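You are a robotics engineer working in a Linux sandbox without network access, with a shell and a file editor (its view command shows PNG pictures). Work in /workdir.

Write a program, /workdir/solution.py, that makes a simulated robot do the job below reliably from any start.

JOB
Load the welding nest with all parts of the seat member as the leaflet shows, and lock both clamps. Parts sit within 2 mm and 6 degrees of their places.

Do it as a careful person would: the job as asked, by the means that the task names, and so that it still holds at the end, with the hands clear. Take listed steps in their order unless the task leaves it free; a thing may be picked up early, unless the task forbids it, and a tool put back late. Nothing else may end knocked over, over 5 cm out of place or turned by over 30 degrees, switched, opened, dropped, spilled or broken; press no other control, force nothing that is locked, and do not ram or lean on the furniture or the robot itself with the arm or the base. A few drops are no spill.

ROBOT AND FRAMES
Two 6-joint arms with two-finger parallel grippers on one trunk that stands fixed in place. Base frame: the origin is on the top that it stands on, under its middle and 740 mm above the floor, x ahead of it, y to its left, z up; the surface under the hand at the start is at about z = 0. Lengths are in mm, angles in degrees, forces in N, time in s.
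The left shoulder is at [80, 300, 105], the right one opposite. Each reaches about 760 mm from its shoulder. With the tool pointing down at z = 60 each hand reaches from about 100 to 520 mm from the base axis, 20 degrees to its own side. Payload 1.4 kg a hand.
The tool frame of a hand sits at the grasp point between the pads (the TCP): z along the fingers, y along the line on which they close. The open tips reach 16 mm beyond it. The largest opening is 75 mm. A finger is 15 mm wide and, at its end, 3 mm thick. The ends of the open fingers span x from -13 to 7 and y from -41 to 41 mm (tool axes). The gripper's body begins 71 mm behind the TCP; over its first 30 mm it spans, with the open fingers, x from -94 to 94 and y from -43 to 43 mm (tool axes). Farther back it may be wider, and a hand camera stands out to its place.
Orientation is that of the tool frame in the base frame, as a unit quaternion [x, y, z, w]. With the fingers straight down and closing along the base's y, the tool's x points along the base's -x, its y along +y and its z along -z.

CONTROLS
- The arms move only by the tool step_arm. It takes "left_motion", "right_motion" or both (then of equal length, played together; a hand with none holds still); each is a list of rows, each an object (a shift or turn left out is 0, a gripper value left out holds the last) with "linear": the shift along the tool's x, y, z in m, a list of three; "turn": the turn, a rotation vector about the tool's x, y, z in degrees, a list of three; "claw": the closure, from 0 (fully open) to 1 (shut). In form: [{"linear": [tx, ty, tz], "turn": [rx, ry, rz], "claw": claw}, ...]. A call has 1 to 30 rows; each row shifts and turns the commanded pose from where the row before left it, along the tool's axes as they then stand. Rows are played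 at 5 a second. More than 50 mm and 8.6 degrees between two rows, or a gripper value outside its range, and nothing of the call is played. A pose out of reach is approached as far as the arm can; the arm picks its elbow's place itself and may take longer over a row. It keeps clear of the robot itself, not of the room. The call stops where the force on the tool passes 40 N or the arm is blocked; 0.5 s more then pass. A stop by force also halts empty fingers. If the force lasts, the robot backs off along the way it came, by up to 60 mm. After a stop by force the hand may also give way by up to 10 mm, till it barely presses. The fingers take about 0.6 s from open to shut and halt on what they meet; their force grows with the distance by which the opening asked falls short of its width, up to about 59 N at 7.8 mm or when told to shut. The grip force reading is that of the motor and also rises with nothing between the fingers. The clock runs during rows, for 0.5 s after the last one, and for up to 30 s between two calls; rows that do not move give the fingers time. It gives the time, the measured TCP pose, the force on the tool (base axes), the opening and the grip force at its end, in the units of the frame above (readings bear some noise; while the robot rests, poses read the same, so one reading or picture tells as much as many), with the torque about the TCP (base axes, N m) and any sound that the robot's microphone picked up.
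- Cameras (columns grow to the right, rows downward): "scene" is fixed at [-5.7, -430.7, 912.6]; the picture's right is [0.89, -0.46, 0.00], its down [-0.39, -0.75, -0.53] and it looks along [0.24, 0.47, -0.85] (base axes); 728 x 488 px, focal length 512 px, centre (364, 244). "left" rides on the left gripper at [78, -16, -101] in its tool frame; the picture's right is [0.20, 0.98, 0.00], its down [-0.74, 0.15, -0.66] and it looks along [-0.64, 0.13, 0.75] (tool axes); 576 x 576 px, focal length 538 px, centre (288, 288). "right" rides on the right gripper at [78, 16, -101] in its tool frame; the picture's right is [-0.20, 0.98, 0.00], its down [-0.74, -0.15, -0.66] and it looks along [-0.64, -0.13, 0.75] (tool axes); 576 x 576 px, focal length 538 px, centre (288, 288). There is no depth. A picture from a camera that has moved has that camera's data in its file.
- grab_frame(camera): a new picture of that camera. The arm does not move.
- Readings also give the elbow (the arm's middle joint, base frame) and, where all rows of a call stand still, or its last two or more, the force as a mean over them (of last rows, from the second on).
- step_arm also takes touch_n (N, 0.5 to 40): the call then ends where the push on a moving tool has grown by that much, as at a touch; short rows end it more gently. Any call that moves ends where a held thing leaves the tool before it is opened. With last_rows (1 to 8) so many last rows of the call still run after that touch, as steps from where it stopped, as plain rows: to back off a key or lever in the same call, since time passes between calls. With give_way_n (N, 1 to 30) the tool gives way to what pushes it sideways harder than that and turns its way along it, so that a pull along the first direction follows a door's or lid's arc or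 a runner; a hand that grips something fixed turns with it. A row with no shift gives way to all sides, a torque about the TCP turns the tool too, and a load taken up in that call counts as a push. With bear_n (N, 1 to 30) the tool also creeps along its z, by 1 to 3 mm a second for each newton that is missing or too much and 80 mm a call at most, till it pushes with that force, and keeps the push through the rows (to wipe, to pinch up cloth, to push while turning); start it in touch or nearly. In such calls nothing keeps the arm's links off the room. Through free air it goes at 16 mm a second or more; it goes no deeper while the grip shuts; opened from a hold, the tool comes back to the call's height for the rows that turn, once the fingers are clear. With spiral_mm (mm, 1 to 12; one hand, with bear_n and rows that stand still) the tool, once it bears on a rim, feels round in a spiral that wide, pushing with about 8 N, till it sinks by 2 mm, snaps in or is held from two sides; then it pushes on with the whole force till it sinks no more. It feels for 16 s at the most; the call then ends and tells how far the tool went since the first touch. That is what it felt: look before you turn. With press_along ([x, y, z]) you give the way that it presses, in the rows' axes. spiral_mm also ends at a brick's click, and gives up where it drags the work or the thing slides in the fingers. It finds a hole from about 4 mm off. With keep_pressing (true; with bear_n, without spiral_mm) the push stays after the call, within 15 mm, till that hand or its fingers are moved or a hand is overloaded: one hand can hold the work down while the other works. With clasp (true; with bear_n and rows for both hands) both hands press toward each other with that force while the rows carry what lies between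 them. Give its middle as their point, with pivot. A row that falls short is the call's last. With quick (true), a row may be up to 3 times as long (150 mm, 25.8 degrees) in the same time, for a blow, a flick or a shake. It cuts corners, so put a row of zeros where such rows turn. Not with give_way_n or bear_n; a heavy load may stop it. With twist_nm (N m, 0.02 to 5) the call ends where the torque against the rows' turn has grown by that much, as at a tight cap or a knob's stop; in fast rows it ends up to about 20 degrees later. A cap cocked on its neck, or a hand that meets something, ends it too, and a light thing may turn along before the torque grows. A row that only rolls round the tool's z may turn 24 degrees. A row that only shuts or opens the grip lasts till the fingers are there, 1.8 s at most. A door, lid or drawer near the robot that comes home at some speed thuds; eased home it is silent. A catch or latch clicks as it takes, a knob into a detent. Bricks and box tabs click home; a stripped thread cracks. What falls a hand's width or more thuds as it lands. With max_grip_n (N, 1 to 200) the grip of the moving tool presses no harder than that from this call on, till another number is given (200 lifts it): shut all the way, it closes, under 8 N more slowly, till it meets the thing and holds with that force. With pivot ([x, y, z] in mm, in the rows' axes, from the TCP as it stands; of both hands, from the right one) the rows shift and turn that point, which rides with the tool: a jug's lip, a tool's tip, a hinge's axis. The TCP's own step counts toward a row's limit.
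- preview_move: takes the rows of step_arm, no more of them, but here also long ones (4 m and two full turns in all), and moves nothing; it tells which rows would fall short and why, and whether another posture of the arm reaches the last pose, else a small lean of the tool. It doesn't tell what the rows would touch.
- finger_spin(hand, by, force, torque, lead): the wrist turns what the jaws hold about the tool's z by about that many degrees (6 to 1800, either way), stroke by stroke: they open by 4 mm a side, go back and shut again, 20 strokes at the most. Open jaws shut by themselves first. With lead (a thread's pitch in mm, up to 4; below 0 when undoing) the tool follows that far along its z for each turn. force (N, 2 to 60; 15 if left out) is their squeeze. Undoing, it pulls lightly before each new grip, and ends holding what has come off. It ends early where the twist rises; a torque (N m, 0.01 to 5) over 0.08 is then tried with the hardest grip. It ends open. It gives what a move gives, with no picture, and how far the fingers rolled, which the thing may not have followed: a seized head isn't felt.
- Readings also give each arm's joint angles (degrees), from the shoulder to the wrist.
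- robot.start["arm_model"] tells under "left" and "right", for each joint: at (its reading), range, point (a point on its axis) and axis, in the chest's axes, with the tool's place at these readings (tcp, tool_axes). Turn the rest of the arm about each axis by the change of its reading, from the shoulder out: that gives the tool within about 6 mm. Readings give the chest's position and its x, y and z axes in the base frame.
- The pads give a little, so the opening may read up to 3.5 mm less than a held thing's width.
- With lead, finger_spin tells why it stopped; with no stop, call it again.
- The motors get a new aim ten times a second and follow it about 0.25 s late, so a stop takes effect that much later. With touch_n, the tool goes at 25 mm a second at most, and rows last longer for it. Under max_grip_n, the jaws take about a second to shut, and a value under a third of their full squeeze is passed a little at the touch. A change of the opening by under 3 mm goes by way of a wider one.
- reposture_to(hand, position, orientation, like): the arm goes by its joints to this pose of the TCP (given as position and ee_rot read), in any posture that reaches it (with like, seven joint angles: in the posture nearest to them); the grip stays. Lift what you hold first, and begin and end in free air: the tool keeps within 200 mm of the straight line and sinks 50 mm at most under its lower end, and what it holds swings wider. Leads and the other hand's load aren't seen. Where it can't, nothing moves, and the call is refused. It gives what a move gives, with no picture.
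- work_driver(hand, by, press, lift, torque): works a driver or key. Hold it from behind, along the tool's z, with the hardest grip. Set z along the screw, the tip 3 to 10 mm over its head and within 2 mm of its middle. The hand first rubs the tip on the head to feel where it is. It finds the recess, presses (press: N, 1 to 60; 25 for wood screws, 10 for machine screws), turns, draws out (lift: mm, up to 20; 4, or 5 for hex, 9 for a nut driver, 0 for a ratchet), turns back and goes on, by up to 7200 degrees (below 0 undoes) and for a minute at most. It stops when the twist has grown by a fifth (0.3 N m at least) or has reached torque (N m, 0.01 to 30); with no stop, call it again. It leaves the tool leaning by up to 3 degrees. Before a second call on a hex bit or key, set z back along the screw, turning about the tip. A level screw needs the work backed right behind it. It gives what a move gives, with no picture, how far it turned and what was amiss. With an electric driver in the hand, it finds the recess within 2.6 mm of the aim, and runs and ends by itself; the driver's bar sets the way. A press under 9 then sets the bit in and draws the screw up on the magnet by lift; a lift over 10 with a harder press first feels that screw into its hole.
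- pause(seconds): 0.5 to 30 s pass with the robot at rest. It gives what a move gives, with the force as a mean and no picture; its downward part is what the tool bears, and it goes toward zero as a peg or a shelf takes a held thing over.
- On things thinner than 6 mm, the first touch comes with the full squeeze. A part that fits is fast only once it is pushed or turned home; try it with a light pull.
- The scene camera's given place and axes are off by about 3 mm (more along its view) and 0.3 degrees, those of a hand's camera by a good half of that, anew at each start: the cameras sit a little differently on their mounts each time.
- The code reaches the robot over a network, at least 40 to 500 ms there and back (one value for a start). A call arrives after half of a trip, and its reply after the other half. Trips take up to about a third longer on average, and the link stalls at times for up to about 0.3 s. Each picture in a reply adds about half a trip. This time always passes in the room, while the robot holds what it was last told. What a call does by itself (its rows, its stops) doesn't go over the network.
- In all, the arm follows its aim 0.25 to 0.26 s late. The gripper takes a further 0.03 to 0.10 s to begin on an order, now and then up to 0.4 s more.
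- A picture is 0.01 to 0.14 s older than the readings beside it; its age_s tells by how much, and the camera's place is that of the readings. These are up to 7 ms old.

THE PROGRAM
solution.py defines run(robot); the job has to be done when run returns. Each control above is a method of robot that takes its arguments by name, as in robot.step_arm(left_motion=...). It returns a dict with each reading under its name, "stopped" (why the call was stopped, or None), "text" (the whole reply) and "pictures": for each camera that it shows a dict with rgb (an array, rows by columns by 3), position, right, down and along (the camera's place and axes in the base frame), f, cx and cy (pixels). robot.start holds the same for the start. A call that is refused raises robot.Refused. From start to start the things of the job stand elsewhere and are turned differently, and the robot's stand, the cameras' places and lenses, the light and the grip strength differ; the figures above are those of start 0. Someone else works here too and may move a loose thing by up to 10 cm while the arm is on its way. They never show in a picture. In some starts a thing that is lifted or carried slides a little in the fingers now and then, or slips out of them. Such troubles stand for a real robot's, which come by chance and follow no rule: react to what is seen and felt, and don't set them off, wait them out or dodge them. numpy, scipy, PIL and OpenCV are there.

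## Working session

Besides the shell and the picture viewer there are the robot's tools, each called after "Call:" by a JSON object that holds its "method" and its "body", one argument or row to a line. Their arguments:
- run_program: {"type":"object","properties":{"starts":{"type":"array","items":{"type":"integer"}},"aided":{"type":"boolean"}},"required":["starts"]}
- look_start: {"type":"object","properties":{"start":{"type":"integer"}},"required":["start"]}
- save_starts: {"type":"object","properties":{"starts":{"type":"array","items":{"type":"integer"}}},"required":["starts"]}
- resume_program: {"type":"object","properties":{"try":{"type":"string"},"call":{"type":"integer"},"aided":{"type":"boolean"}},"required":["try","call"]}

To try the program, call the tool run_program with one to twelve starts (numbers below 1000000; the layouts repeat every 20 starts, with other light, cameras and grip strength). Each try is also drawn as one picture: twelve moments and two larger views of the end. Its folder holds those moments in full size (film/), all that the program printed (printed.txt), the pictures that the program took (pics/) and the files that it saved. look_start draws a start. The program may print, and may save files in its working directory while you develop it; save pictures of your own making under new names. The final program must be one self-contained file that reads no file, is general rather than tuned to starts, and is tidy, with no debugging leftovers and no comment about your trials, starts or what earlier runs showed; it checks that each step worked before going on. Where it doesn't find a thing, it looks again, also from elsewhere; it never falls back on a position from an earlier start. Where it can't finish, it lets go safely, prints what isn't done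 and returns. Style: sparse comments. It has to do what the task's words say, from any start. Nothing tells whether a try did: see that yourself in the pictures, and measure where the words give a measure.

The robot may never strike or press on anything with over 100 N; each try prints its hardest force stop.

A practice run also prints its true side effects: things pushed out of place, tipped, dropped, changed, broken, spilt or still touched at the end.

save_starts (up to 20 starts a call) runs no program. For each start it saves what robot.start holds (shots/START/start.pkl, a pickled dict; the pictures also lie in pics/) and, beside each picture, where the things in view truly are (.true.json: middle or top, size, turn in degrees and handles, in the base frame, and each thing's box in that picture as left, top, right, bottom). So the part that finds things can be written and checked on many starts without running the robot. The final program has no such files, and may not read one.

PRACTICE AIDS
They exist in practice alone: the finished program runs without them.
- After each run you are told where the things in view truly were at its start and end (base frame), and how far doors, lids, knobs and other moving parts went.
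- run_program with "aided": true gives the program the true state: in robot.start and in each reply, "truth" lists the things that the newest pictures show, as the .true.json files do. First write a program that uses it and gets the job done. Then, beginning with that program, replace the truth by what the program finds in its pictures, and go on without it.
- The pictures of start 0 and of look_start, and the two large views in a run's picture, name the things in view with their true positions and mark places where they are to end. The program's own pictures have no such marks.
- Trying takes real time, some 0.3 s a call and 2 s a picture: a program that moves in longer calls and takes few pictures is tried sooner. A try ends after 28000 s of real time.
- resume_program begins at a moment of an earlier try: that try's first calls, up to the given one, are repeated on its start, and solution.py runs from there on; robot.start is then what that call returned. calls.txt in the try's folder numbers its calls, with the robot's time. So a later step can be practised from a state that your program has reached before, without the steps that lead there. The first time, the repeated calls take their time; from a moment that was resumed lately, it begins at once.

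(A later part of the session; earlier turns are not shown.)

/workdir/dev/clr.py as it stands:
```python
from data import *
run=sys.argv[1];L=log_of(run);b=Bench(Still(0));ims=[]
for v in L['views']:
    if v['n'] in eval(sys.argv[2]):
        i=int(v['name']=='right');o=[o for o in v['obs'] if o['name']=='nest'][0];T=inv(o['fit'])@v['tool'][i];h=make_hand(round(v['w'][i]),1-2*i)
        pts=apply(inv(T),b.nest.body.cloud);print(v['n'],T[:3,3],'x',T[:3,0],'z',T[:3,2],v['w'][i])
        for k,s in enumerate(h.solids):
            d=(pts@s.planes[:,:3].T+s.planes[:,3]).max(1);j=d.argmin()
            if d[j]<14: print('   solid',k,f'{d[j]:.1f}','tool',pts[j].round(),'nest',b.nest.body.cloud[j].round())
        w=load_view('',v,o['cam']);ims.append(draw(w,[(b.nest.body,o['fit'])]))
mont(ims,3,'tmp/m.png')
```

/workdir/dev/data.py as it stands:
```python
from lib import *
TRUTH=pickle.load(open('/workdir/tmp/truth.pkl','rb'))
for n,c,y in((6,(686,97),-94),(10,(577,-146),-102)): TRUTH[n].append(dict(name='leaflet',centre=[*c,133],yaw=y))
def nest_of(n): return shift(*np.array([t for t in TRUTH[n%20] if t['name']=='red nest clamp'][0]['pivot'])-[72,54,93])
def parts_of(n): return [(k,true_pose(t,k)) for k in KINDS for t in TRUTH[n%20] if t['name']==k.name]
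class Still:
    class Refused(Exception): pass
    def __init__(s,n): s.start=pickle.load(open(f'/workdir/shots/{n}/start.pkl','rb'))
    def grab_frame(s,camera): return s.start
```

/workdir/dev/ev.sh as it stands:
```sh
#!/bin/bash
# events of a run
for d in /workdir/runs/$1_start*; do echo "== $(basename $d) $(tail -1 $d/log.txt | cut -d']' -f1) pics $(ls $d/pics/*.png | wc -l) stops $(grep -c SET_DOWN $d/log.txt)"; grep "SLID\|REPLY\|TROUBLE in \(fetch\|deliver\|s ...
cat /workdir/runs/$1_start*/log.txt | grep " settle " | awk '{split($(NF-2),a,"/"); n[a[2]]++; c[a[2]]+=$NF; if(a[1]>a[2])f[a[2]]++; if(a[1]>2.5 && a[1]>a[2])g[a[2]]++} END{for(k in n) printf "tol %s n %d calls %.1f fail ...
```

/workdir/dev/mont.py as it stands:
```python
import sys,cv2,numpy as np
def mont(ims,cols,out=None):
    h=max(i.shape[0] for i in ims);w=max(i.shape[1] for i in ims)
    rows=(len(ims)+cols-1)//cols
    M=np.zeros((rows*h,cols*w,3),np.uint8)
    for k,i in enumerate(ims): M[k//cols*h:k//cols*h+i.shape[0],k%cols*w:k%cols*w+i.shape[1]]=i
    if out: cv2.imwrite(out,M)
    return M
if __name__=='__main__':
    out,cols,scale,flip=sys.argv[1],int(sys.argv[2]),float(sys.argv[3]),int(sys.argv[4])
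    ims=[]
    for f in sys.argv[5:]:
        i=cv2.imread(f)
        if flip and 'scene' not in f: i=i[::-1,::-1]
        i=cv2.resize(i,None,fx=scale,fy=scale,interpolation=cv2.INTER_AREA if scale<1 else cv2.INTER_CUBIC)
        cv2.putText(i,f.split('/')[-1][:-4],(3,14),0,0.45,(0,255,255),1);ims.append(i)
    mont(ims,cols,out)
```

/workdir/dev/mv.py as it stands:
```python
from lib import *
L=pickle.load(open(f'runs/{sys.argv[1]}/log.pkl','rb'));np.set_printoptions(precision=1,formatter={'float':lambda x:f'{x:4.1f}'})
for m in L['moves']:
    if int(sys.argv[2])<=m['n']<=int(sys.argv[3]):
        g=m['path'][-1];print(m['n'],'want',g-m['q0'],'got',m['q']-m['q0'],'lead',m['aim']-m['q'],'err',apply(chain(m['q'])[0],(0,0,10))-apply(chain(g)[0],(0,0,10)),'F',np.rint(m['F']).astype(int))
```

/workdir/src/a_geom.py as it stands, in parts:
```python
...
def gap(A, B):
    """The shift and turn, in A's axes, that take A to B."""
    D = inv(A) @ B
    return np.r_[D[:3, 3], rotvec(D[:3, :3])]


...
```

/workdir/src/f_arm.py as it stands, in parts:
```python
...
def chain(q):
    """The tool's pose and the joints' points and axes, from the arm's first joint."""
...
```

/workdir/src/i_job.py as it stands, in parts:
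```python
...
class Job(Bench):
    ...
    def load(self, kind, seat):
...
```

```bash
cd /workdir; python3 dev/clr.py 019_start3 "[164]"; python3 dev/clr.py 019_start6 "[508]"; grep "TROUBLE in fetch\|TROUBLE in deliver" runs/019_start3/log.txt | cut -c1-150; python3 dev/mv.py 019_start3 500 531
```

```text
164 [133.01   8.27  34.41] x [-0.19  0.94 -0.28] z [ 0.07 -0.27 -0.96] 30.4
   solid 1 8.3 tool [ 17.  28. -57.] nest [153.  46.  85.]
   solid 2 6.8 tool [ 17.  28. -57.] nest [153.  46.  85.]
   solid 3 7.5 tool [ 13. -25.  19.] nest [108.  10.  12.]
   solid 4 12.5 tool [-64. -23. -40.] nest [119. -46.  90.]
   solid 5 8.0 tool [ 24. -42. -78.] nest [ 82.  44. 102.]
   solid 6 9.4 tool [ 23. -12. -66.] nest [113.  46.  91.]
   solid 7 3.4 tool [ 17.  28. -57.] nest [153.  46.  85.]
   solid 8 5.2 tool [-64. -23. -40.] nest [119. -46.  90.]
   solid 9 11.9 tool [-70.   3. -36.] nest [147. -48.  89.]
   solid 10 13.8 tool [-76. -58. -95.] nest [ 84. -49. 146.]
   solid 12 5.2 tool [  18.  -25. -136.] nest [ 96.  56. 160.]
508 [154.13 -18.89  26.5 ] x [-0.52 -0.8  -0.28] z [ 0.16  0.23 -0.96] 44.1
   solid 2 9.8 tool [ 25.  20. -75.] nest [113. -46.  91.]
   solid 4 4.5 tool [ 13. -22. -54.] nest [156. -54.  74.]
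   solid 5 -0.5 tool [ 11. -26. -61.] nest [160. -56.  83.]
   solid 6 -0.7 tool [ 12. -26. -60.] nest [160. -57.  81.]
   solid 7 7.4 tool [-57.  59. -52.] nest [127.  48.  92.]
   solid 9 10.8 tool [-68.  36. -41.] nest [153.  46.  85.]
   solid 10 4.3 tool [  6. -16. -66.] nest [153. -48.  88.]
[178 t432 c61]   TROUBLE in fetch : the way to the crush tube is blocked
[332 t717 c95]   TROUBLE in deliver : the flanged pressing does not go onto the pins
[531 t1072 c125]   TROUBLE in fetch : the way to the yellow weld nut is blocked
[632 t1232 c134]   TROUBLE in fetch : the way to the yellow weld nut is blocked
[647 t1257 c136]   TROUBLE in fetch : the way to the yellow weld nut is blocked
[680 t1306 c138]   TROUBLE in fetch : the way to the yellow weld nut is blocked
[695 t1331 c139]   TROUBLE in fetch : the way to the yellow weld nut is blocked
[830 t1578 c153]   TROUBLE in fetch : the way to the yellow weld nut is blocked
[846 t1608 c155]   TROUBLE in fetch : the way to the yellow weld nut is blocked
[862 t1634 c157]   TROUBLE in fetch : the way to the yellow weld nut is blocked
[879 t1670 c159]   TROUBLE in fetch : the way to the yellow weld nut is blocked
[895 t1701 c162]   TROUBLE in fetch : the way to the yellow weld nut is blocked
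500 want [-0.5  6.3  4.9 -30.7  3.0 -63.3] got [-0.8  5.8  6.3 -31.0  3.2 -63.7] lead [ 0.0  1.9 -0.5 -0.9  0.8 -0.5] err [-4.5  2.4 -3.2] F [1 1 2]
502 want [ 3.8  4.1  2.8 -9.7 -1.2  4.1] got [ 3.3  3.7  4.1 -10.1 -0.6  3.5] lead [ 0.9  1.8 -0.4 -0.9 -1.6  1.5] err [-5.1  1.6 -3.2] F [-2 -1  2]
503 want [ 0.7  0.0 -0.6 -0.4 -0.4  0.5] got [ 0.4 -0.1  0.1 -0.7 -0.1  0.4] lead [ 1.2  0.1 -2.7 -1.6 -1.9  1.6] err [-2.6  0.3 -2.1] F [ 3 -3  0]
504 want [ 0.2  0.0 -0.5  0.0  0.0  0.4] got [-0.1 -0.0  0.2  0.0  0.0  0.1] lead [ 0.9  0.0 -3.0 -0.0 -0.0  1.7] err [-4.0  0.8 -3.1] F [ 3 -4  0]
505 want [ 0.2  0.0 -0.6  0.0  0.0  0.0] got [-0.1  0.0  0.0 -0.0  0.0  0.0] lead [ 1.4 -0.0 -3.5  0.0 -0.0 -0.0] err [-3.9  0.8 -3.1] F [ 2 -2  0]
506 want [ 0.2  0.0 -0.6  0.0  0.0  0.0] got [ 0.0 -0.0  0.0  0.0  0.0  0.0] lead [ 1.8  0.0 -3.9 -0.0 -0.0 -0.0] err [-3.5  1.3 -3.1] F [2 0 0]
507 want [ 0.2  0.0 -0.6  0.0  0.0  0.0] got [ 0.2  0.0 -0.2  0.0 -0.0 -0.0] lead [ 1.9 -0.0 -3.8 -0.0  0.0  0.0] err [-2.1  1.5 -2.4] F [ 3 -3  1]
508 want [ 0.2  0.0 -0.5  0.0  0.0  0.0] got [ 0.0 -0.0  0.0  0.0  0.0  0.0] lead [ 2.0  0.0 -3.7 -0.0 -0.0 -0.0] err [-2.8  1.0 -2.4] F [ 3 -2  0]
509 want [ 0.2  0.0 -0.5  0.0  0.0  0.0] got [ 0.1 -0.0  0.1 -0.0  0.0 -0.0] lead [ 1.8  0.0 -3.8  0.0 -0.0  0.0] err [-2.3  1.9 -2.6] F [ 2 -3  0]
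510 want [ 0.0  0.0 -0.5  0.0  0.1  0.0] got [-0.0 -0.0  0.0 -0.1  0.2  0.0] lead [ 0.0  0.0 -3.8  0.1  1.2 -0.0] err [-2.1  2.0 -2.5] F [ 3 -3  0]
511 want [ 0.0  0.0 -0.6  0.0  0.0  0.3] got [-0.0 -0.0 -0.0 -0.0 -0.0 -0.0] lead [ 0.0  0.0 -3.8  0.0  0.0  1.9] err [-2.2  1.7 -2.6] F [ 3 -2  2]
512 want [ 0.0  0.0 -0.5  0.0  0.0  0.0] got [-0.1  0.0 -0.4 -0.0 -0.0 -0.0] lead [ 0.1 -0.0 -3.4  0.0  0.0  0.0] err [-0.9  0.1 -0.8] F [ 3 -3  1]
514 want [ 1.4  2.2 -0.4 -2.0 -1.1  1.2] got [ 0.8  1.9 -0.2 -2.1 -0.5  0.9] lead [ 0.9  1.7 -1.4 -1.1 -1.6  1.2] err [-1.2 -2.6  2.0] F [-3  2  0]
515 want [ 0.6  0.3  0.0  0.0 -0.4  0.2] got [ 0.2  0.3  0.2 -0.2  0.0  0.1] lead [ 1.2  2.1 -0.3  0.2 -2.1  1.3] err [-0.9 -1.2  0.1] F [ 2 -2  0]
516 want [ 0.4  0.0  0.0  0.0 -0.4  0.0] got [ 0.1  0.0  0.2 -0.0 -0.1 -0.1] lead [ 1.1 -0.0 -0.3  0.0 -2.3  0.1] err [-1.2 -0.0 -0.8] F [ 2 -2  0]
518 want [ 0.9  0.0  0.0 -0.6 -0.9  0.0] got [ 0.6  0.1  0.4 -0.7 -0.4  0.2] lead [ 1.2 -0.1 -0.6 -1.9 -2.3 -0.2] err [-1.7  0.8 -2.0] F [ 2 -3  1]
519 want [ 0.1  0.0 -0.3  0.0  0.0  0.0] got [-0.2 -0.0  0.2 -0.0  0.0 -0.0] lead [ 0.8  0.0 -2.4  0.0 -0.0  0.0] err [-3.4  0.6 -2.7] F [ 4 -3  0]
520 want [ 0.0  0.0 -0.5  0.0  0.2  0.0] got [-0.1 -0.0  0.0  0.0  0.1  0.0] lead [ 0.1  0.0 -2.9 -0.0  1.5 -0.0] err [-3.2  1.1 -2.7] F [ 2 -3  1]
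521 want [ 0.0  0.0 -0.5  0.0  0.2  0.0] got [ 0.0 -0.0 -0.0  0.0  0.1  0.0] lead [-0.0  0.0 -3.3 -0.0  1.7 -0.0] err [-2.4  2.1 -2.7] F [ 4 -2  1]
522 want [ 0.0  0.0 -0.5  0.0  0.2  0.0] got [ 0.0 -0.1  0.2 -0.0  0.3 -0.0] lead [-0.0  0.1 -3.9  0.0  1.5  0.0] err [-3.0  3.2 -3.1] F [ 3 -2  0]
523 want [ 0.0  0.0 -0.8  0.0 -0.1  0.0] got [-0.0 -0.0  0.0 -0.0 -0.0 -0.0] lead [ 0.0  0.0 -4.2  0.0 -1.7  0.0] err [-3.2  3.2 -3.6] F [ 4 -3  0]
524 want [ 0.0  0.0 -0.8  0.0 -0.1  0.0] got [-0.0  0.0 -0.2 -0.0  0.0 -0.0] lead [ 0.0 -0.0 -3.9  0.0 -2.0  0.0] err [-2.3  2.5 -2.9] F [ 2 -2  0]
525 want [ 0.0  0.0 -0.6  0.0 -0.2  0.0] got [-0.0  0.0 -0.2  0.0 -0.1  0.0] lead [ 0.0 -0.0 -3.7 -0.0 -2.4 -0.0] err [-2.1  1.7 -2.2] F [ 2 -3  1]
526 want [ 0.0  0.0 -0.4  0.0 -0.1  0.0] got [ 0.0  0.0 -0.3 -0.0  0.0 -0.0] lead [-0.0 -0.0 -3.3  0.0 -2.4  0.0] err [-0.3  0.7 -0.5] F [ 3 -2  1]
527 want [ 0.0  0.0  0.0 -0.2 -0.1  0.0] got [-0.0 -0.0  0.5 -0.2 -0.1  0.0] lead [ 0.0  0.0 -0.6 -1.5 -2.6 -0.0] err [-2.0  1.2 -2.1] F [ 3 -1  0]
528 want [ 0.0  0.0 -0.4  0.0  0.0  0.3] got [ 0.0 -0.0  0.2 -0.0  0.0 -0.0] lead [-0.0  0.0 -3.7  0.0 -0.0  1.7] err [-2.3  2.1 -2.6] F [ 2 -2  1]
529 want [ 0.0  0.0 -0.6  0.0  0.0  0.3] got [ 0.0 -0.0 -0.0 -0.0 -0.1  0.1] lead [-0.0  0.0 -3.8  0.0  0.1  2.0] err [-2.3  1.9 -2.6] F [ 2 -2  0]
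530 want [ 0.0  0.0 -0.5  0.0  0.1  0.0] got [-0.0 -0.0  0.0  0.0 -0.0  0.0] lead [ 0.0  0.0 -3.8 -0.0  1.3 -0.0] err [-2.7  1.8 -2.7] F [ 3 -2  0]
531 want [ 0.0  0.0 -0.5  0.0  0.1  0.0] got [-0.0  0.0  0.2 -0.0  0.1 -0.0] lead [ 0.0 -0.0 -4.0  0.0  1.6  0.0] err [-3.4  2.4 -3.7] F [ 3 -3  0]
```

```bash
cd /workdir; cat > dev/drift.py <<'E'
from lib import *
np.set_printoptions(precision=1,formatter={'float':lambda x:f'{x:5.1f}'})
L=pickle.load(open(f'runs/{sys.argv[1]}/log.pkl','rb'))
for m in L['moves']:
    g=m['path'][-1]
    if m['args']!='kick' and g is not None and np.abs(g-m['q0']).max()>15 and abs(g[0])<95:
        T=chain(m['q'])[0];G=chain(g)[0]
        print(m['n'],m['side'][0],'load',m['load'],'dq',m['q']-g,'tool',gap(G,T),'base',T[:3,3]-G[:3,3])
E
python3 dev/drift.py 019_start3 | awk 'NR%2==0'
```

```text
11 r load 0.0 dq [  0.1  -0.1   1.1  -0.8  -0.3   0.2] tool [  0.6  -1.5   3.6   0.3   0.2   0.2] base [ -0.3  -0.2  -4.0]
18 l load 0.0 dq [ -0.1   0.1  -0.4   1.0  -0.2  -0.5] tool [  2.3  -0.7  -1.6   0.2   0.6  -0.1] base [  0.0  -2.5   1.4]
25 l load 0.0 dq [  0.1   0.2   0.1   0.1   0.4   1.0] tool [  0.4   2.8   0.9  -0.4   0.4   0.7] base [ -2.0   1.1  -2.0]
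34 r load 0.0 dq [  0.3  -0.4   0.7   0.1  -0.1  -0.4] tool [  2.8   1.0   0.6   0.1   0.4  -0.5] base [ -2.8  -1.2  -0.3]
49 l load 0.26 dq [  0.4  -0.0   0.0  -0.1  -0.2  -0.0] tool [ -0.8  -0.1   0.2   0.1   0.2  -0.4] base [ -0.6   0.6   0.0]
75 l load 0.0 dq [ -0.4   0.2  -0.3  -0.4  -0.3  -0.2] tool [ -3.1  -2.9  -0.8   0.3  -0.6  -0.0] base [ -3.0  -3.0  -0.8]
89 l load 0.0 dq [  0.5   0.2  -0.2   0.3   0.2   0.2] tool [  0.1   4.0  -1.2  -0.2   0.1  -0.4] base [ -2.1   3.5  -0.6]
94 l load 0.0 dq [ -0.3   0.2  -0.1  -0.3   0.2   0.1] tool [ -0.9  -0.6   2.0  -0.2  -0.0   0.4] base [ -1.1  -1.4  -1.4]
107 l load 0.0 dq [  0.1   0.1   0.2   0.0   0.0  -0.4] tool [  0.7   0.5   1.0  -0.2   0.3  -0.5] base [ -0.7   0.5  -1.1]
121 l load 0.04 dq [ -0.3   0.2  -0.1   0.2   0.4  -0.3] tool [  0.2  -0.4   0.4  -0.3   0.4   0.0] base [ -0.3  -0.3  -0.4]
147 l load 0.0 dq [ -0.1   0.1   1.1  -0.4   0.4   0.1] tool [  2.5  -3.0   5.0   0.8   0.5  -0.1] base [ -3.4   0.2  -5.4]
202 l load 0.04 dq [ -0.0  -0.2   0.7   0.1   0.2  -0.0] tool [  4.0  -1.4   1.7   0.2   0.6  -0.2] base [ -3.3  -0.8  -3.1]
246 l load 0.13 dq [  0.5  -0.5   0.9   0.2   0.9   0.0] tool [  4.1  -5.2  -0.3   0.4   0.8  -0.6] base [ -5.1   3.4  -2.6]
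269 l load 0.0 dq [  0.4  -0.3   0.9  -0.3  -0.0  -0.5] tool [  0.1   3.5   2.6  -0.4   0.1  -0.7] base [ -3.5   1.3  -2.1]
337 l load 0.5 dq [  0.6  -0.2  -0.1   0.3   0.2   0.4] tool [  1.9   0.9  -3.3  -0.4   0.2  -0.0] base [ -3.7   1.0   1.1]
409 l load 0.0 dq [ -0.4  -0.2   1.1  -0.7   0.2  -0.5] tool [  1.2  -2.5   3.2  -0.2   0.3  -0.0] base [ -2.7   1.1  -3.1]
444 l load 0.0 dq [ -0.3  -0.4   1.3  -0.9   0.3  -0.4] tool [  0.8  -2.3   2.8  -0.2   0.2  -0.1] base [ -2.2   1.0  -2.8]
496 l load 0.0 dq [ -0.5  -0.4   1.4  -0.2   0.1  -0.7] tool [  3.9  -3.7   2.0  -0.2   0.5   0.1] base [ -4.7   1.2  -3.0]
534 l load 0.0 dq [ -0.6  -0.6   1.2  -0.1   0.9  -0.4] tool [  6.6  -2.1   0.3  -0.5   0.7   0.0] base [ -4.9   3.4  -3.5]
592 l load 0.0 dq [ -0.4  -0.8   2.9  -0.7   0.1  -0.2] tool [ 13.3   1.3   2.4  -0.4   1.2   0.4] base [-10.4   0.5  -8.8]
650 l load 0.0 dq [ -0.5  -0.6   1.5  -0.4  -0.1  -0.1] tool [  7.4  -3.9   0.9   0.4   0.6   0.3] base [ -7.1   0.5  -4.4]
698 l load 0.0 dq [ -0.8  -0.1   1.4  -0.2   0.4  -0.5] tool [ -6.8  -4.4   1.7   0.6   0.2   0.7] base [ -6.3   2.3  -4.8]
775 r load 0.0 dq [  0.3   0.1   0.0  -0.1  -0.2   0.0] tool [ -0.5   0.9   1.7  -0.1   0.2  -0.2] base [ -0.3   1.8  -0.9]
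817 l load 0.0 dq [ -0.3  -2.2   4.5  -2.0   0.1  -0.2] tool [ -2.9  -5.5   1.5   0.3   0.0   0.1] base [ -5.9  -0.2  -2.3]
849 l load 0.0 dq [  0.1  -2.5   5.1  -2.8  -0.1   0.0] tool [  0.3   4.7   1.9   0.1   0.1  -0.2] base [ -3.9   2.4  -2.4]
882 l load 0.0 dq [ -0.3  -1.1   3.2  -1.1   0.5   0.1] tool [  9.3   2.2   2.9  -0.7   0.6   0.5] base [ -7.6   1.7  -6.3]
```

```bash
cd /workdir; ls runs | tr '\n' ' '; echo; for r in 015 016 017 018; do dev/ev.sh $r 150 8; done; for s in 6 8; do python3 dev/drift.py 019_start$s | grep " l " | awk 'NR%4==0' | sed 's/load.*base//' | tr '\n' ' '; echo; done
```

```text
002_start1 003_start0 004_start0 005_start0 006_start0 006_start11 006_start15 006_start3 006_start7 006_start9 007_start0 007_start7 008_start0 008_start7 009_start0 010_start9 011_start1 012_start0 012_start1 012_start10 012_start2 012_start3 012_start4 012_start5 012_start6 012_start7 012_start8 014_start1 015_start1 016_start0 016_start1 016_start4 016_start6 017_start0 018_start0 019_start3 019_start6 019_start7 019_start8 
== 015_start1 [1601 t4397 c866 pics 87 stops 1
[70 t160 c25]   SLID tube [ 22.1  -1.3  -8.1   0.1 -29.3   0.2]
[128 t247 c30]   TROUBLE in deliver : the crush tube does not go onto the pins
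[333 t795 c119]   TROUBLE in fetch : no crush tube is to be found
[937 t2547 c467]   TROUBLE in fetch : the crush tube is not where it was
[1115 t3021 c567]   TROUBLE in fetch : no crush tube is to be found
[1379 t3795 c727]   TROUBLE in fetch : the crush tube is not where it was
[1478 t4053 c786]   TROUBLE in fetch : no crush tube is to be found
[1601 t4397 c865]   TROUBLE in fetch : the crush tube is not where it was
tol 1.2 n 3 calls 1.7 fail 0 bad 0; tol 0.9 n 6 calls 2.7 fail 0 bad 0; tol 2.0 n 6 calls 0.8 fail 0 bad 0; tol 1.5 n 3 calls 0.3 fail 0 bad 0; tol 2.5 n 4 calls 0.2 fail 0 bad 0; 
== 016_start0 [608 t1123 c145 pics 140 stops 0
[183 t381 c60]   SLID stiffener [-1.3  0.  -8.1  0.7  1.2 -0.2]
[208 t424 c64]   REPLY ['stopped in row 10 (left hand): the held thing left the tool; the commanded pose is now the measured one']
[208 t424 c64]   TROUBLE in fetch : stopped in row 10 (left hand): the held thing left the tool; the commanded pose is now the measured one
[460 t824 c120]   TROUBLE in fetch : the yellow weld nut is not where it was
[516 t914 c131]   SLID nut [ 0.1 -0.6  6.2  0.2 -0.2  0.1]
[519 t930 c134]   SLID nut [-0.8 -0.5 -5.1 -0.1  6.  -0.7]
[525 t938 c135]   SLID nut [ 1.4 -0.4 -2.4 -0.4 -5.6 -0.2]
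== 016_start1 [484 t958 c134 pics 121 stops 2
[39 t102 c15]   SLID channel [ 0.6 -0.1 -9.1 -0.7 -1.  -0.3]
[398 t772 c119]   SLID nut [ 2.6  1.   2.5 -5.3 -2.6 14.2]
== 016_start4 [533 t1040 c183 pics 148 stops 2
[143 t345 c60]   TROUBLE in fetch : the crush tube is not where it was
== 016_start6 [584 t1188 c198 pics 144 stops 10
[437 t921 c134]   TROUBLE in fetch : the fingers missed the yellow weld nut
[468 t968 c141]   TROUBLE in fetch : the yellow weld nut is not where it was
[494 t1014 c150]   TROUBLE in fetch : the fingers missed the yellow weld nut
[575 t1152 c182]   TROUBLE in deliver : no free way
tol 1.2 n 32 calls 1.7 fail 0 bad 0; tol 0.8 n 23 calls 4.8 fail 7 bad 6; tol 0.9 n 44 calls 2.6 fail 0 bad 0; tol 2.0 n 44 calls 1.2 fail 1 bad 1; tol 1.5 n 57 calls 1.7 fail 5 bad 4; tol 2 n 16 calls 0.4 fail 0 bad 0; tol 2.5 n 62 calls 1.0 fail 0 bad 0; tol 3 n 16 calls 0.2 fail 0 bad 0; 
== 017_start0 [253 t334 c2 pics 3 stops 0

== 018_start0 [152 t291 c2 pics 3 stops 0
[39 t74 c1]   REPLY ['every row is in reach']

27 l  [ -2.7  -2.4  -1.2] 50 l  [ -1.2   3.0  -2.4] 100 l  [ -1.3   0.8  -0.8] 149 l  [ -2.7  -3.7  -1.9] 191 l  [  0.8  -1.0  -2.5] 266 l  [ -0.7   4.3  -1.4] 377 l  [ -0.4   0.8   0.5] 442 l  [ -0.1  -0.7  -0.0] 492 l  [ -1.2  -5.2  19.0] 570 l  [ -3.4   0.5  -3.8] 640 l  [  4.9  -2.5   6.9] 668 l  [  0.1  -2.9   0.5] 700 l  [  0.6  -1.8   0.9] 
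27 l  [  4.6   3.2   0.5] 77 l  [  0.5   0.0  -1.4] 113 l  [ -0.5   1.1  -4.1] 182 l  [  3.6  -1.1  -0.2] 282 l  [ -0.9  -1.8  -0.5] 343 l  [  2.4   1.0  -2.7] 406 l  [ -0.3   1.6   0.8] 450 l  [  3.0   0.5  -0.6] 528 l  [  2.4  -1.2  -0.4] 605 l  [  3.6   0.1   1.0] 643 l  [  0.6  -0.7   0.5] 668 l  [ 10.8  -2.3  15.3] 
```

```bash
cd /workdir; python3 dev/mv.py 019_start3 121 150; ls dev; sed -n 1,60p dev/exp_servo2.py 2>/dev/null
```

```text
121 want [ 4.1 26.3 -32.5  5.9 -5.0 37.6] got [ 3.8 26.6 -32.6  6.1 -4.6 37.4] lead [ 0.6  0.7 -1.1 -1.4 -1.4  1.1] err [-0.4 -0.2 -0.4] F [-5  0 -4]
123 want [ 0.9  0.6  2.4 -3.4 -0.7  0.4] got [ 0.6  0.3  3.0 -3.6 -0.4  0.3] lead [ 0.6  1.2  0.2 -1.0 -1.4  1.0] err [-2.3  0.2 -1.8] F [-1 -1  3]
124 want [ 0.1  0.0  0.0 -0.5  0.0  0.0] got [ 0.1 -0.1  0.1 -0.5  0.1 -0.1] lead [ 0.5  0.0 -0.3 -2.0 -0.1  0.1] err [-0.6  0.4  0.1] F [0 0 0]
126 want [ 0.0  0.7  0.0 -0.3  0.1  0.0] got [ 0.0  0.5 -0.2 -0.3 -0.0  0.1] lead [-0.0  1.9 -0.0 -1.9  1.5 -0.1] err [ 0.5 -0.3  1.4] F [0 0 0]
127 want [ 0.0  0.0  0.4 -0.3  0.1  0.0] got [ 0.1 -0.0  0.7 -0.1  0.0  0.0] lead [-0.1 -0.0  1.1 -1.9  1.7 -0.0] err [-2.2  0.9 -1.3] F [ 0 -1  0]
128 want [ 0.0 -0.3  0.0 -0.5  0.0  0.0] got [-0.1 -0.0  0.0 -0.3  0.1 -0.0] lead [ 0.1 -1.9 -0.2 -2.3 -0.1  0.0] err [-0.8 -0.1 -1.3] F [ 1 -1  0]
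129 want [ 0.0 -0.3  0.0 -0.2 -0.1  0.0] got [-0.1 -0.2 -0.0 -0.2 -0.1  0.0] lead [ 0.1 -2.0 -0.2 -1.9 -1.3 -0.0] err [ 0.1 -0.5 -0.4] F [1 1 1]
130 want [ 0.2  0.2  0.6 -0.5 -0.4  0.2] got [ 0.2  0.0  1.0 -0.7 -0.1  0.1] lead [ 0.3  0.9  0.5 -1.0 -1.3  0.9] err [-0.8  1.2 -1.2] F [0 0 1]
131 want [ 0.2  0.2  0.5 -0.7 -0.4  0.1] got [ 0.0 -0.0  1.0 -1.0 -0.1  0.0] lead [ 0.4  1.2  0.4 -1.0 -1.3  0.9] err [-1.0  0.6 -1.3] F [0 0 2]
132 want [ 0.1  0.2  0.4 -0.6 -0.3  0.1] got [ 0.0  0.1  0.8 -1.0  0.0  0.0] lead [ 0.4  1.1  0.4 -0.8 -1.3  0.9] err [-0.1  0.6 -1.3] F [ 0 -1  2]
133 want [ 0.1  0.3  0.4 -0.5 -0.3  0.1] got [ 0.0  0.1  0.8 -1.2  0.0  0.0] lead [ 0.4  1.1  0.5 -0.5 -1.3  0.9] err [ 1.2  0.3 -1.4] F [-1  0  2]
134 want [ 0.1  0.3  1.6 -1.5 -0.3  0.1] got [ 0.0  0.2  2.0 -2.1 -0.0  0.1] lead [ 0.3  1.1  0.6 -0.7 -1.3  0.9] err [ 1.0  0.3 -0.9] F [-1  0  3]
135 want [ 0.0  0.4  1.7 -1.7 -0.3  0.0] got [-0.0  0.3  2.0 -2.3 -0.0 -0.0] lead [ 0.4  1.0  0.6 -0.6 -1.3  0.9] err [ 1.2  0.2 -1.3] F [ 0 -1  2]
136 want [ 0.1  0.4  1.6 -1.6 -0.3  0.0] got [ 0.0  0.4  1.8 -2.1  0.0  0.0] lead [ 0.3  0.9  0.7 -0.7 -1.3  0.9] err [ 1.3  0.4 -1.0] F [ 0 -2  3]
137 want [ 0.1  0.4  1.7 -1.8 -0.3  0.0] got [ 0.0  0.3  2.0 -2.5 -0.1  0.0] lead [ 0.3  1.1  0.5 -0.6 -1.2  0.9] err [ 1.3  0.2 -0.8] F [ 0 -1  2]
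138 want [ 0.0  0.4  0.4 -0.3 -0.2  0.0] got [-0.0  0.1  0.7 -0.8 -0.0 -0.0] lead [ 0.3  1.2  0.6 -0.8 -1.2  0.9] err [ 1.0  0.3 -0.1] F [ 0 -1  2]
140 want [-1.4 -7.2 -9.2 12.5  1.5 -1.2] got [-1.2 -7.2 -8.9 12.3  1.4 -1.5] lead [-0.6 -0.9 -1.5  1.5  1.1 -0.6] err [ 0.1  0.8 -1.1] F [ 1  0 -3]
143 want [18.3 -4.0  6.1 16.7  1.4 -9.4] got [18.0 -4.0  6.5 16.6  1.3 -9.5] lead [ 0.6 -0.7  0.5  1.4  1.1 -0.8] err [-1.2 -1.1 -1.4] F [ 3 -1  1]
147 want [ 5.0 34.8 -35.1 -8.8 -17.1 81.0] got [ 4.9 34.9 -34.0 -9.2 -16.7 81.1] lead [ 0.4  1.3 -0.2 -0.9 -1.4  0.8] err [-3.5  0.2 -5.4] F [ 0 -1  1]
149 want [-1.3  1.2  5.6 -8.4 -0.8 -1.3] got [-1.2  1.0  6.2 -8.7 -0.2 -1.5] lead [-0.5  1.6  0.3 -1.0 -1.5 -0.6] err [-2.1  2.6 -1.3] F [0 1 3]
150 want [-0.5  0.0 -0.3  0.0 -0.4  0.0] got [-0.4 -0.1 -0.0  0.0 -0.2 -0.0] lead [-0.9  0.1 -2.1 -0.0 -1.8  0.0] err [-1.5  1.7 -0.8] F [1 0 0]
__pycache__
an1.py
an2.py
ba0.py
build.py
cal1.py
cal2.py
chroma1.py
chroma2.py
clr.py
crop.py
data.py
det1.py
det2.py
drift.py
dry.py
ed.py
ev.sh
fake.py
fing.py
fing2.py
fing3.py
fing4.py
focal.py
fric.py
grip0.py
hooks.py
ident0.py
ident1.py
ident2.py
ident3.py
kick1.py
kick2.py
kin.py
kin0.py
lev0.py
lev1.py
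lib.py
mast.py
mont.py
mv.py
nestfit.py
nestfit2.py
partfit.py
pfit.py
plan0.py
plan1.py
plot.py
sc1.py
score1.py
score2.py
score3.py
servo1.py
servo2.py
servo3.py
show5.py
truth.py
x_clamp.py
x_kick.py
x_servo.py
zoom5.py
```

```bash
cd /workdir; grep -v " at \[\|see nest\|settle" runs/019_start7/log.txt | sed -n '/^\[1[0-9][0-9] /,/^\[430 /p' | cut -c1-190 | grep -v "review scene  *\[" | head -120
```

```text
[100 t269 c47]     width 16.4
[102 t272 c47]     see tube 0.71 n82 d [ 0.5  0.3 -0.7  0.3  0.1 -0.2] vs truth [ 3.1 -3.8  0. ] tilt 1
[102 t272 c47] DELIVER right   
[102 t272 c47] INSERT right 
[104 t281 c49]     see tube 0.67 n85 d [-0.5  0.1  0.7  0.1 -2.2  0.1] vs truth [ 0.7 -2.  -0.6] tilt 1
[107 t286 c50]     see tube 0.71 n84 d [-0.6  0.1  0.6 -0.2 -0.5  0.1] vs truth [-1.3 -0.4  0.5] tilt 1
[121 t310 c50]     see tube 0.66 n72 d [-1.  -0.1  0.8  0.1 -0.5  0.1] vs truth [-0.3 -0.  -0.2] tilt 0
[121 t310 c51]   SEAT tube [-0.2 -0.  -0.1  0.  -0.2  0. ]
[121 t310 c51] LOAD crush tube 
[121 t310 c53] FETCH crush tube 
[122 t310 c53]     see tube 0.00 n0 d [ 0.  0.  0.  0.  0. -0.] vs truth [ 0.1 -0.2 -0.2] tilt 0
[122 t310 c55]   review scene  GONE tube(453,-150;0.78) [1, 1, 1, 1, 2, 4] doubt 692
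[126 t329 c56]     see stiffener 0.75 n42 d [ 0.8  0.  -1.6 -0.1 -0.1  0.3] vs truth [ 0.3 -0.6 -0.3] tilt 0
[126 t329 c56]     see tube 0.79 n54 d [ 0.6 -2.5 -5.8  0.6  0.  -0.1] vs truth [-0.   0.  -0.2] tilt 0
[126 t329 c56]   review left NEW tube(453,-150;0.79)  [1, 2, 1, 1, 2, 4] doubt 606
[126 t329 c62]   plan tube [ 452.7 -150.    -0.     0.    -0.    17.1] 50 right (0, 0, 8, 0) q [ 19.2  36.8 -14.5  61.9  -6.1  46.9] give 0
[132 t355 c63]     see tube 0.74 n98 d [ 0.7 -0.9 -3.4  0.8  0.1  0.1] vs truth [-0.6  0.5 -0.2] tilt 0
[132 t355 c63]   review right   [1, 2, 1, 1, 2, 4] doubt 604
[132 t355 c63] PICK right    
[135 t360 c64]     see tube 0.68 n122 d [ 0.2 -1.  -1.  -0.1  0.1  0.2] vs truth [-0.5  0.  -0.3] tilt 0
[145 t374 c64]     see tube 0.64 n140 d [ 0.   0.1  0.1 -0.3 -0.3 -0. ] vs truth [-0.5 -0.1 -0.2] tilt 0
[151 t384 c64]     width 21.3
[152 t386 c64]   TROUBLE in pick : the fingers missed the crush tube
[152 t386 c64]   TROUBLE in fetch : the fingers missed the crush tube
[152 t386 c64] RECOVER
[153 t388 c64] FETCH crush tube 
[154 t388 c64]     see tube 0.00 n0 d [ 0.  0.  0.  0.  0. -0.] vs truth [-1.5 -2.1 -0.2] tilt 0
[154 t388 c69]   plan tube [ 452.3 -150.3   -0.1    0.    -0.    17.1] 92 right (0, 0, 8, 0) q [ 19.3  37.4 -14.8  61.9  -5.8  45.9] give 0
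[156 t397 c70]     see tube 0.71 n102 d [ 2.4  0.5 -1.6  0.   0.1  0.1] vs truth [-0.  -0.3 -0.3] tilt 0
[156 t397 c70]   review right   [1, 2, 1, 1, 2, 4] doubt 601
[156 t397 c70] PICK right    
[159 t402 c70]     see tube 0.66 n123 d [ 0.   0.1 -0.1 -0.3 -0.2 -0.1] vs truth [ 0.1 -0.4 -0.3] tilt 0
[162 t406 c71]     see tube 0.68 n142 d [-0.1  0.1  0.4 -0.5 -0.2 -0. ] vs truth [ 0.1 -0.4 -0.2] tilt 0
[165 t412 c71]     width 21.1
[166 t413 c71]   TROUBLE in pick : the fingers missed the crush tube
[166 t413 c71]   TROUBLE in fetch : the fingers missed the crush tube
[166 t413 c71] RECOVER
[167 t416 c71] FETCH crush tube 
[168 t416 c71]     see tube 0.00 n0 d [0. 0. 0. 0. 0. 0.] vs truth [ 0.1 -0.4 -0.2] tilt 0
[168 t416 c77]   plan tube [ 453.8 -148.7   -0.1   -0.    -0.    17.1] 103 right (0, 0, -8, 0) q [ 13.7  47.  -28.5  75.9   6.5  55.5] give 9
[170 t427 c78]     see tube 0.73 n76 d [ 0.2 -0.  -3.5  0.7  0.3 -0.1] vs truth [-0.3  0.4 -0.3] tilt 0
[170 t427 c78]   review right   [1, 2, 1, 1, 2, 4] doubt 593
[170 t427 c78] PICK right    
[173 t431 c79]     see tube 0.68 n117 d [ 0.  -1.2 -2.7  0.7  0.4  0.1] vs truth [-0.4  0.3 -0.4] tilt 0
[181 t443 c79]     see tube 0.69 n135 d [ 0.3 -0.8 -1.6  0.6 -0.1 -0.1] vs truth [-0.3  0.3 -0.4] tilt 0
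[185 t449 c79]     width 16.6
[187 t452 c79]     see tube 0.46 n34 d [-0.2  0.  -0.1  0.1  0.6 -0. ] vs truth [-0.7 -0.   6.7] tilt 3
[187 t452 c79]   SLID tube [-16.    0.9  16.    1.9  55.6   0.1]
[187 t452 c79]   TROUBLE in pick : the crush tube is not seen in the fingers
[187 t452 c79]   TROUBLE in fetch : the crush tube is not seen in the fingers
[187 t452 c79] RECOVER
[188 t455 c79] DELIVER right   
[188 t455 c79] INSERT right 
[190 t461 c80]     see tube 0.68 n84 d [-0.  -0.   0.   0.   0.1 -0. ] vs truth [-2.1  0.7 -0.8] tilt 52
[190 t461 c80]   SLID tube [ 14.7   0.1  -0.1  -0.  -49.5   1.2]
[193 t470 c81]     see tube 0.71 n81 d [ 2.7 -1.  -1.5 -1.3 -2.9 -0.1] vs truth [-1.8  0.5  1.4] tilt 3
[203 t485 c81]     see tube 0.71 n82 d [ 1.5 -0.6 -3.2 -0.6 -0.  -0.2] vs truth [-0.1 -1.5  0.4] tilt 1
[212 t499 c82]     see tube 0.73 n83 d [ 1.  -0.3 -2.  -0.3 -0.  -0.2] vs truth [ 0.8 -0.8 -0.4] tilt 1
[226 t519 c82]     see tube 0.73 n83 d [ 0.5 -0.2 -0.9 -0.2 -0.  -0.2] vs truth [-0.1  0.9 -0.1] tilt 1
[233 t530 c83]   TROUBLE in insert : the crush tube does not go onto the pins
[233 t530 c83]   TROUBLE in deliver : the crush tube does not go onto the pins
[233 t530 c83] RECOVER
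[234 t532 c83] DELIVER right   
[234 t532 c83]   stop [ 220. -560.    0.    0.    0.   45.]
[234 t532 c83] SET_DOWN right 
[237 t542 c83]     see tube 0.61 n81 d [ 0.2 -0.2 -0.6 -0.4  0.  -0. ] vs truth [-1.8 -1.9  0.8] tilt 1
[241 t553 c84] FETCH crush tube 
[242 t553 c85]   plan tube [ 218.3 -559.9    0.    -0.     0.    44.9] 1 right (0, 0, 8, 0) q [-57.7  12.6  20.9  48.8  -0.2   2.1] give 0
[244 t559 c85]     see tube 0.75 n99 d [-3.2  0.4 -1.1  0.2  1.  -0.1] vs truth [-2.9 -2.  -0.3] tilt 0
[244 t559 c85]   review right   [1, 2, 1, 1, 2, 4] doubt 589
[244 t559 c85] PICK right    
[246 t562 c85]     see tube 0.76 n123 d [-0.1 -0.1  0.2 -0.3  1.  -0. ] vs truth [-2.7 -1.7 -0.3] tilt 0
[252 t571 c86]     see tube 0.72 n141 d [-2.1 -0.3 -0.2 -0.3  0.8 -0.2] vs truth [-3.3 -2.1 -0.3] tilt 0
[256 t577 c86]     width 16.9
[258 t580 c86]     see tube 0.65 n84 d [ 0.1 -0.1 -0.4  0.3 -0.3 -0. ] vs truth [-2.  -2.1 -0.7] tilt 1
[258 t580 c86] DELIVER right   
[258 t580 c86] INSERT right 
[260 t588 c87]     see tube 0.74 n83 d [-0.8 -0.   0.7  0.   0.  -0.1] vs truth [ 1.4  0.5 -1.2] tilt 1
[263 t592 c87]     see tube 0.75 n85 d [-0.4  0.1  0.5 -0.   0.   0. ] vs truth [ 0.1  0.2 -1.3] tilt 1
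[273 t607 c88]     see tube 0.74 n83 d [-0.2  0.1  0.3  0.1 -0.1 -0.2] vs truth [ 0.7 -0.1 -1.5] tilt 0
[283 t623 c88]     see tube 0.76 n81 d [-0.1  0.1  0.1  0.2  0.1 -0.1] vs truth [ 0.5  0.4 -1.8] tilt 0
[294 t639 c89]     see tube 0.79 n83 d [-0.  -0.   0.1  0.  -0.1 -0.1] vs truth [ 0.9 -0.3 -1.5] tilt 0
[304 t655 c89]   TROUBLE in insert : the crush tube does not go onto the pins
[304 t655 c89]   TROUBLE in deliver : the crush tube does not go onto the pins
[304 t655 c89] RECOVER
[305 t657 c89] DELIVER right   
[305 t657 c90]   stop [ 220. -560.    0.    0.    0.  -60.]
[305 t657 c90] SET_DOWN right 
[307 t663 c90]     see tube 0.67 n81 d [ 0.6  0.1 -0.6  0.3 -0.1 -0.1] vs truth [-2.3 -1.7 -0. ] tilt 2
[313 t677 c90] FETCH crush tube 
[314 t677 c91]   plan tube [ 218.2 -558.6    0.     0.     0.   -60. ] 1 right (0, 0, 8, 0) q [-57.6  12.4  21.2  48.7  -0.3   2.1] give 0
[316 t680 c91]     see tube 0.73 n100 d [ 0.1  0.7 -0.7 -0.9 -0.2 -0. ] vs truth [-3.3 -2.8 -0.3] tilt 0
[316 t680 c91]   review right   [1, 2, 1, 1, 2, 4] doubt 588
[316 t680 c91] PICK right    
[318 t683 c92]     see tube 0.77 n122 d [-0.1 -0.3 -0.2 -0.9 -0.6  0. ] vs truth [-3.3 -2.4 -0.3] tilt 0
[325 t693 c92]     see tube 0.71 n141 d [ 0.2 -1.9 -0.1 -0.7 -0.3 -0.1] vs truth [-4.  -2.8 -0.3] tilt 0
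[328 t698 c92]     width 16.9
[330 t701 c92]     see tube 0.64 n83 d [-0.  -0.  -0.1  0.3 -0.2 -0.1] vs truth [-0.8 -1.2 -0.1] tilt 1
[330 t701 c92] DELIVER right   
[330 t701 c93] INSERT right 
[332 t709 c94]     see tube 0.78 n80 d [-0.1 -0.   0.2  0.1 -0.1 -0.1] vs truth [ 1.5  0.3 -2. ] tilt 1
[335 t714 c94]     see tube 0.77 n82 d [-0.1  0.   0.2  0.  -0.1 -0.1] vs truth [ 0.6 -0.  -1.8] tilt 0
[349 t737 c95]     see tube 0.75 n84 d [-0.2  0.1  0.2  0.1  0.1 -0. ] vs truth [ 1.5 -0.  -1.2] tilt 1
[364 t762 c95]     see tube 0.77 n81 d [-0.1  0.   0.1  0.1 -0.  -0. ] vs truth [ 0.5  0.2 -1. ] tilt 0
[380 t788 c96]     see tube 0.77 n80 d [ 0.   0.   0.   0.1 -0.  -0.1] vs truth [ 1.   0.  -1.9] tilt 0
[397 t815 c96]   TROUBLE in insert : the crush tube does not go onto the pins
[397 t815 c96]   TROUBLE in deliver : the crush tube does not go onto the pins
[397 t815 c96] RECOVER
[398 t817 c96] DELIVER right   
[398 t817 c96]   stop [ 220. -560.    0.    0.    0.  -60.]
[398 t817 c96] SET_DOWN right 
[399 t820 c98]   REPLY ['stops so far: 1, the hardest at 50 N', 'stopped in row 5 (right hand): the force on the tool passed its limit at 50 N (the readings are from after the stop); the com
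[399 t820 c98]   TROUBLE in set_down : stopped in row 5 (right hand): the force on the tool passed its limit at 50 N (the readings are from after the stop); the commanded pose is now the mea
[399 t820 c98]   TROUBLE in deliver : stopped in row 5 (right hand): the force on the tool passed its limit at 50 N (the readings are from after the stop); the commanded pose is now the meas
[399 t820 c98] RECOVER
[400 t822 c98]   REPLY ['stops so far: 1, the hardest at 50 N']
[401 t825 c98]   REPLY ['stops so far: 1, the hardest at 50 N']
[402 t826 c98]   REPLY ['stops so far: 1, the hardest at 50 N']
[402 t826 c98] DELIVER right   
[402 t826 c98]   stop [ 220. -560.    0.    0.    0.  -60.]
```

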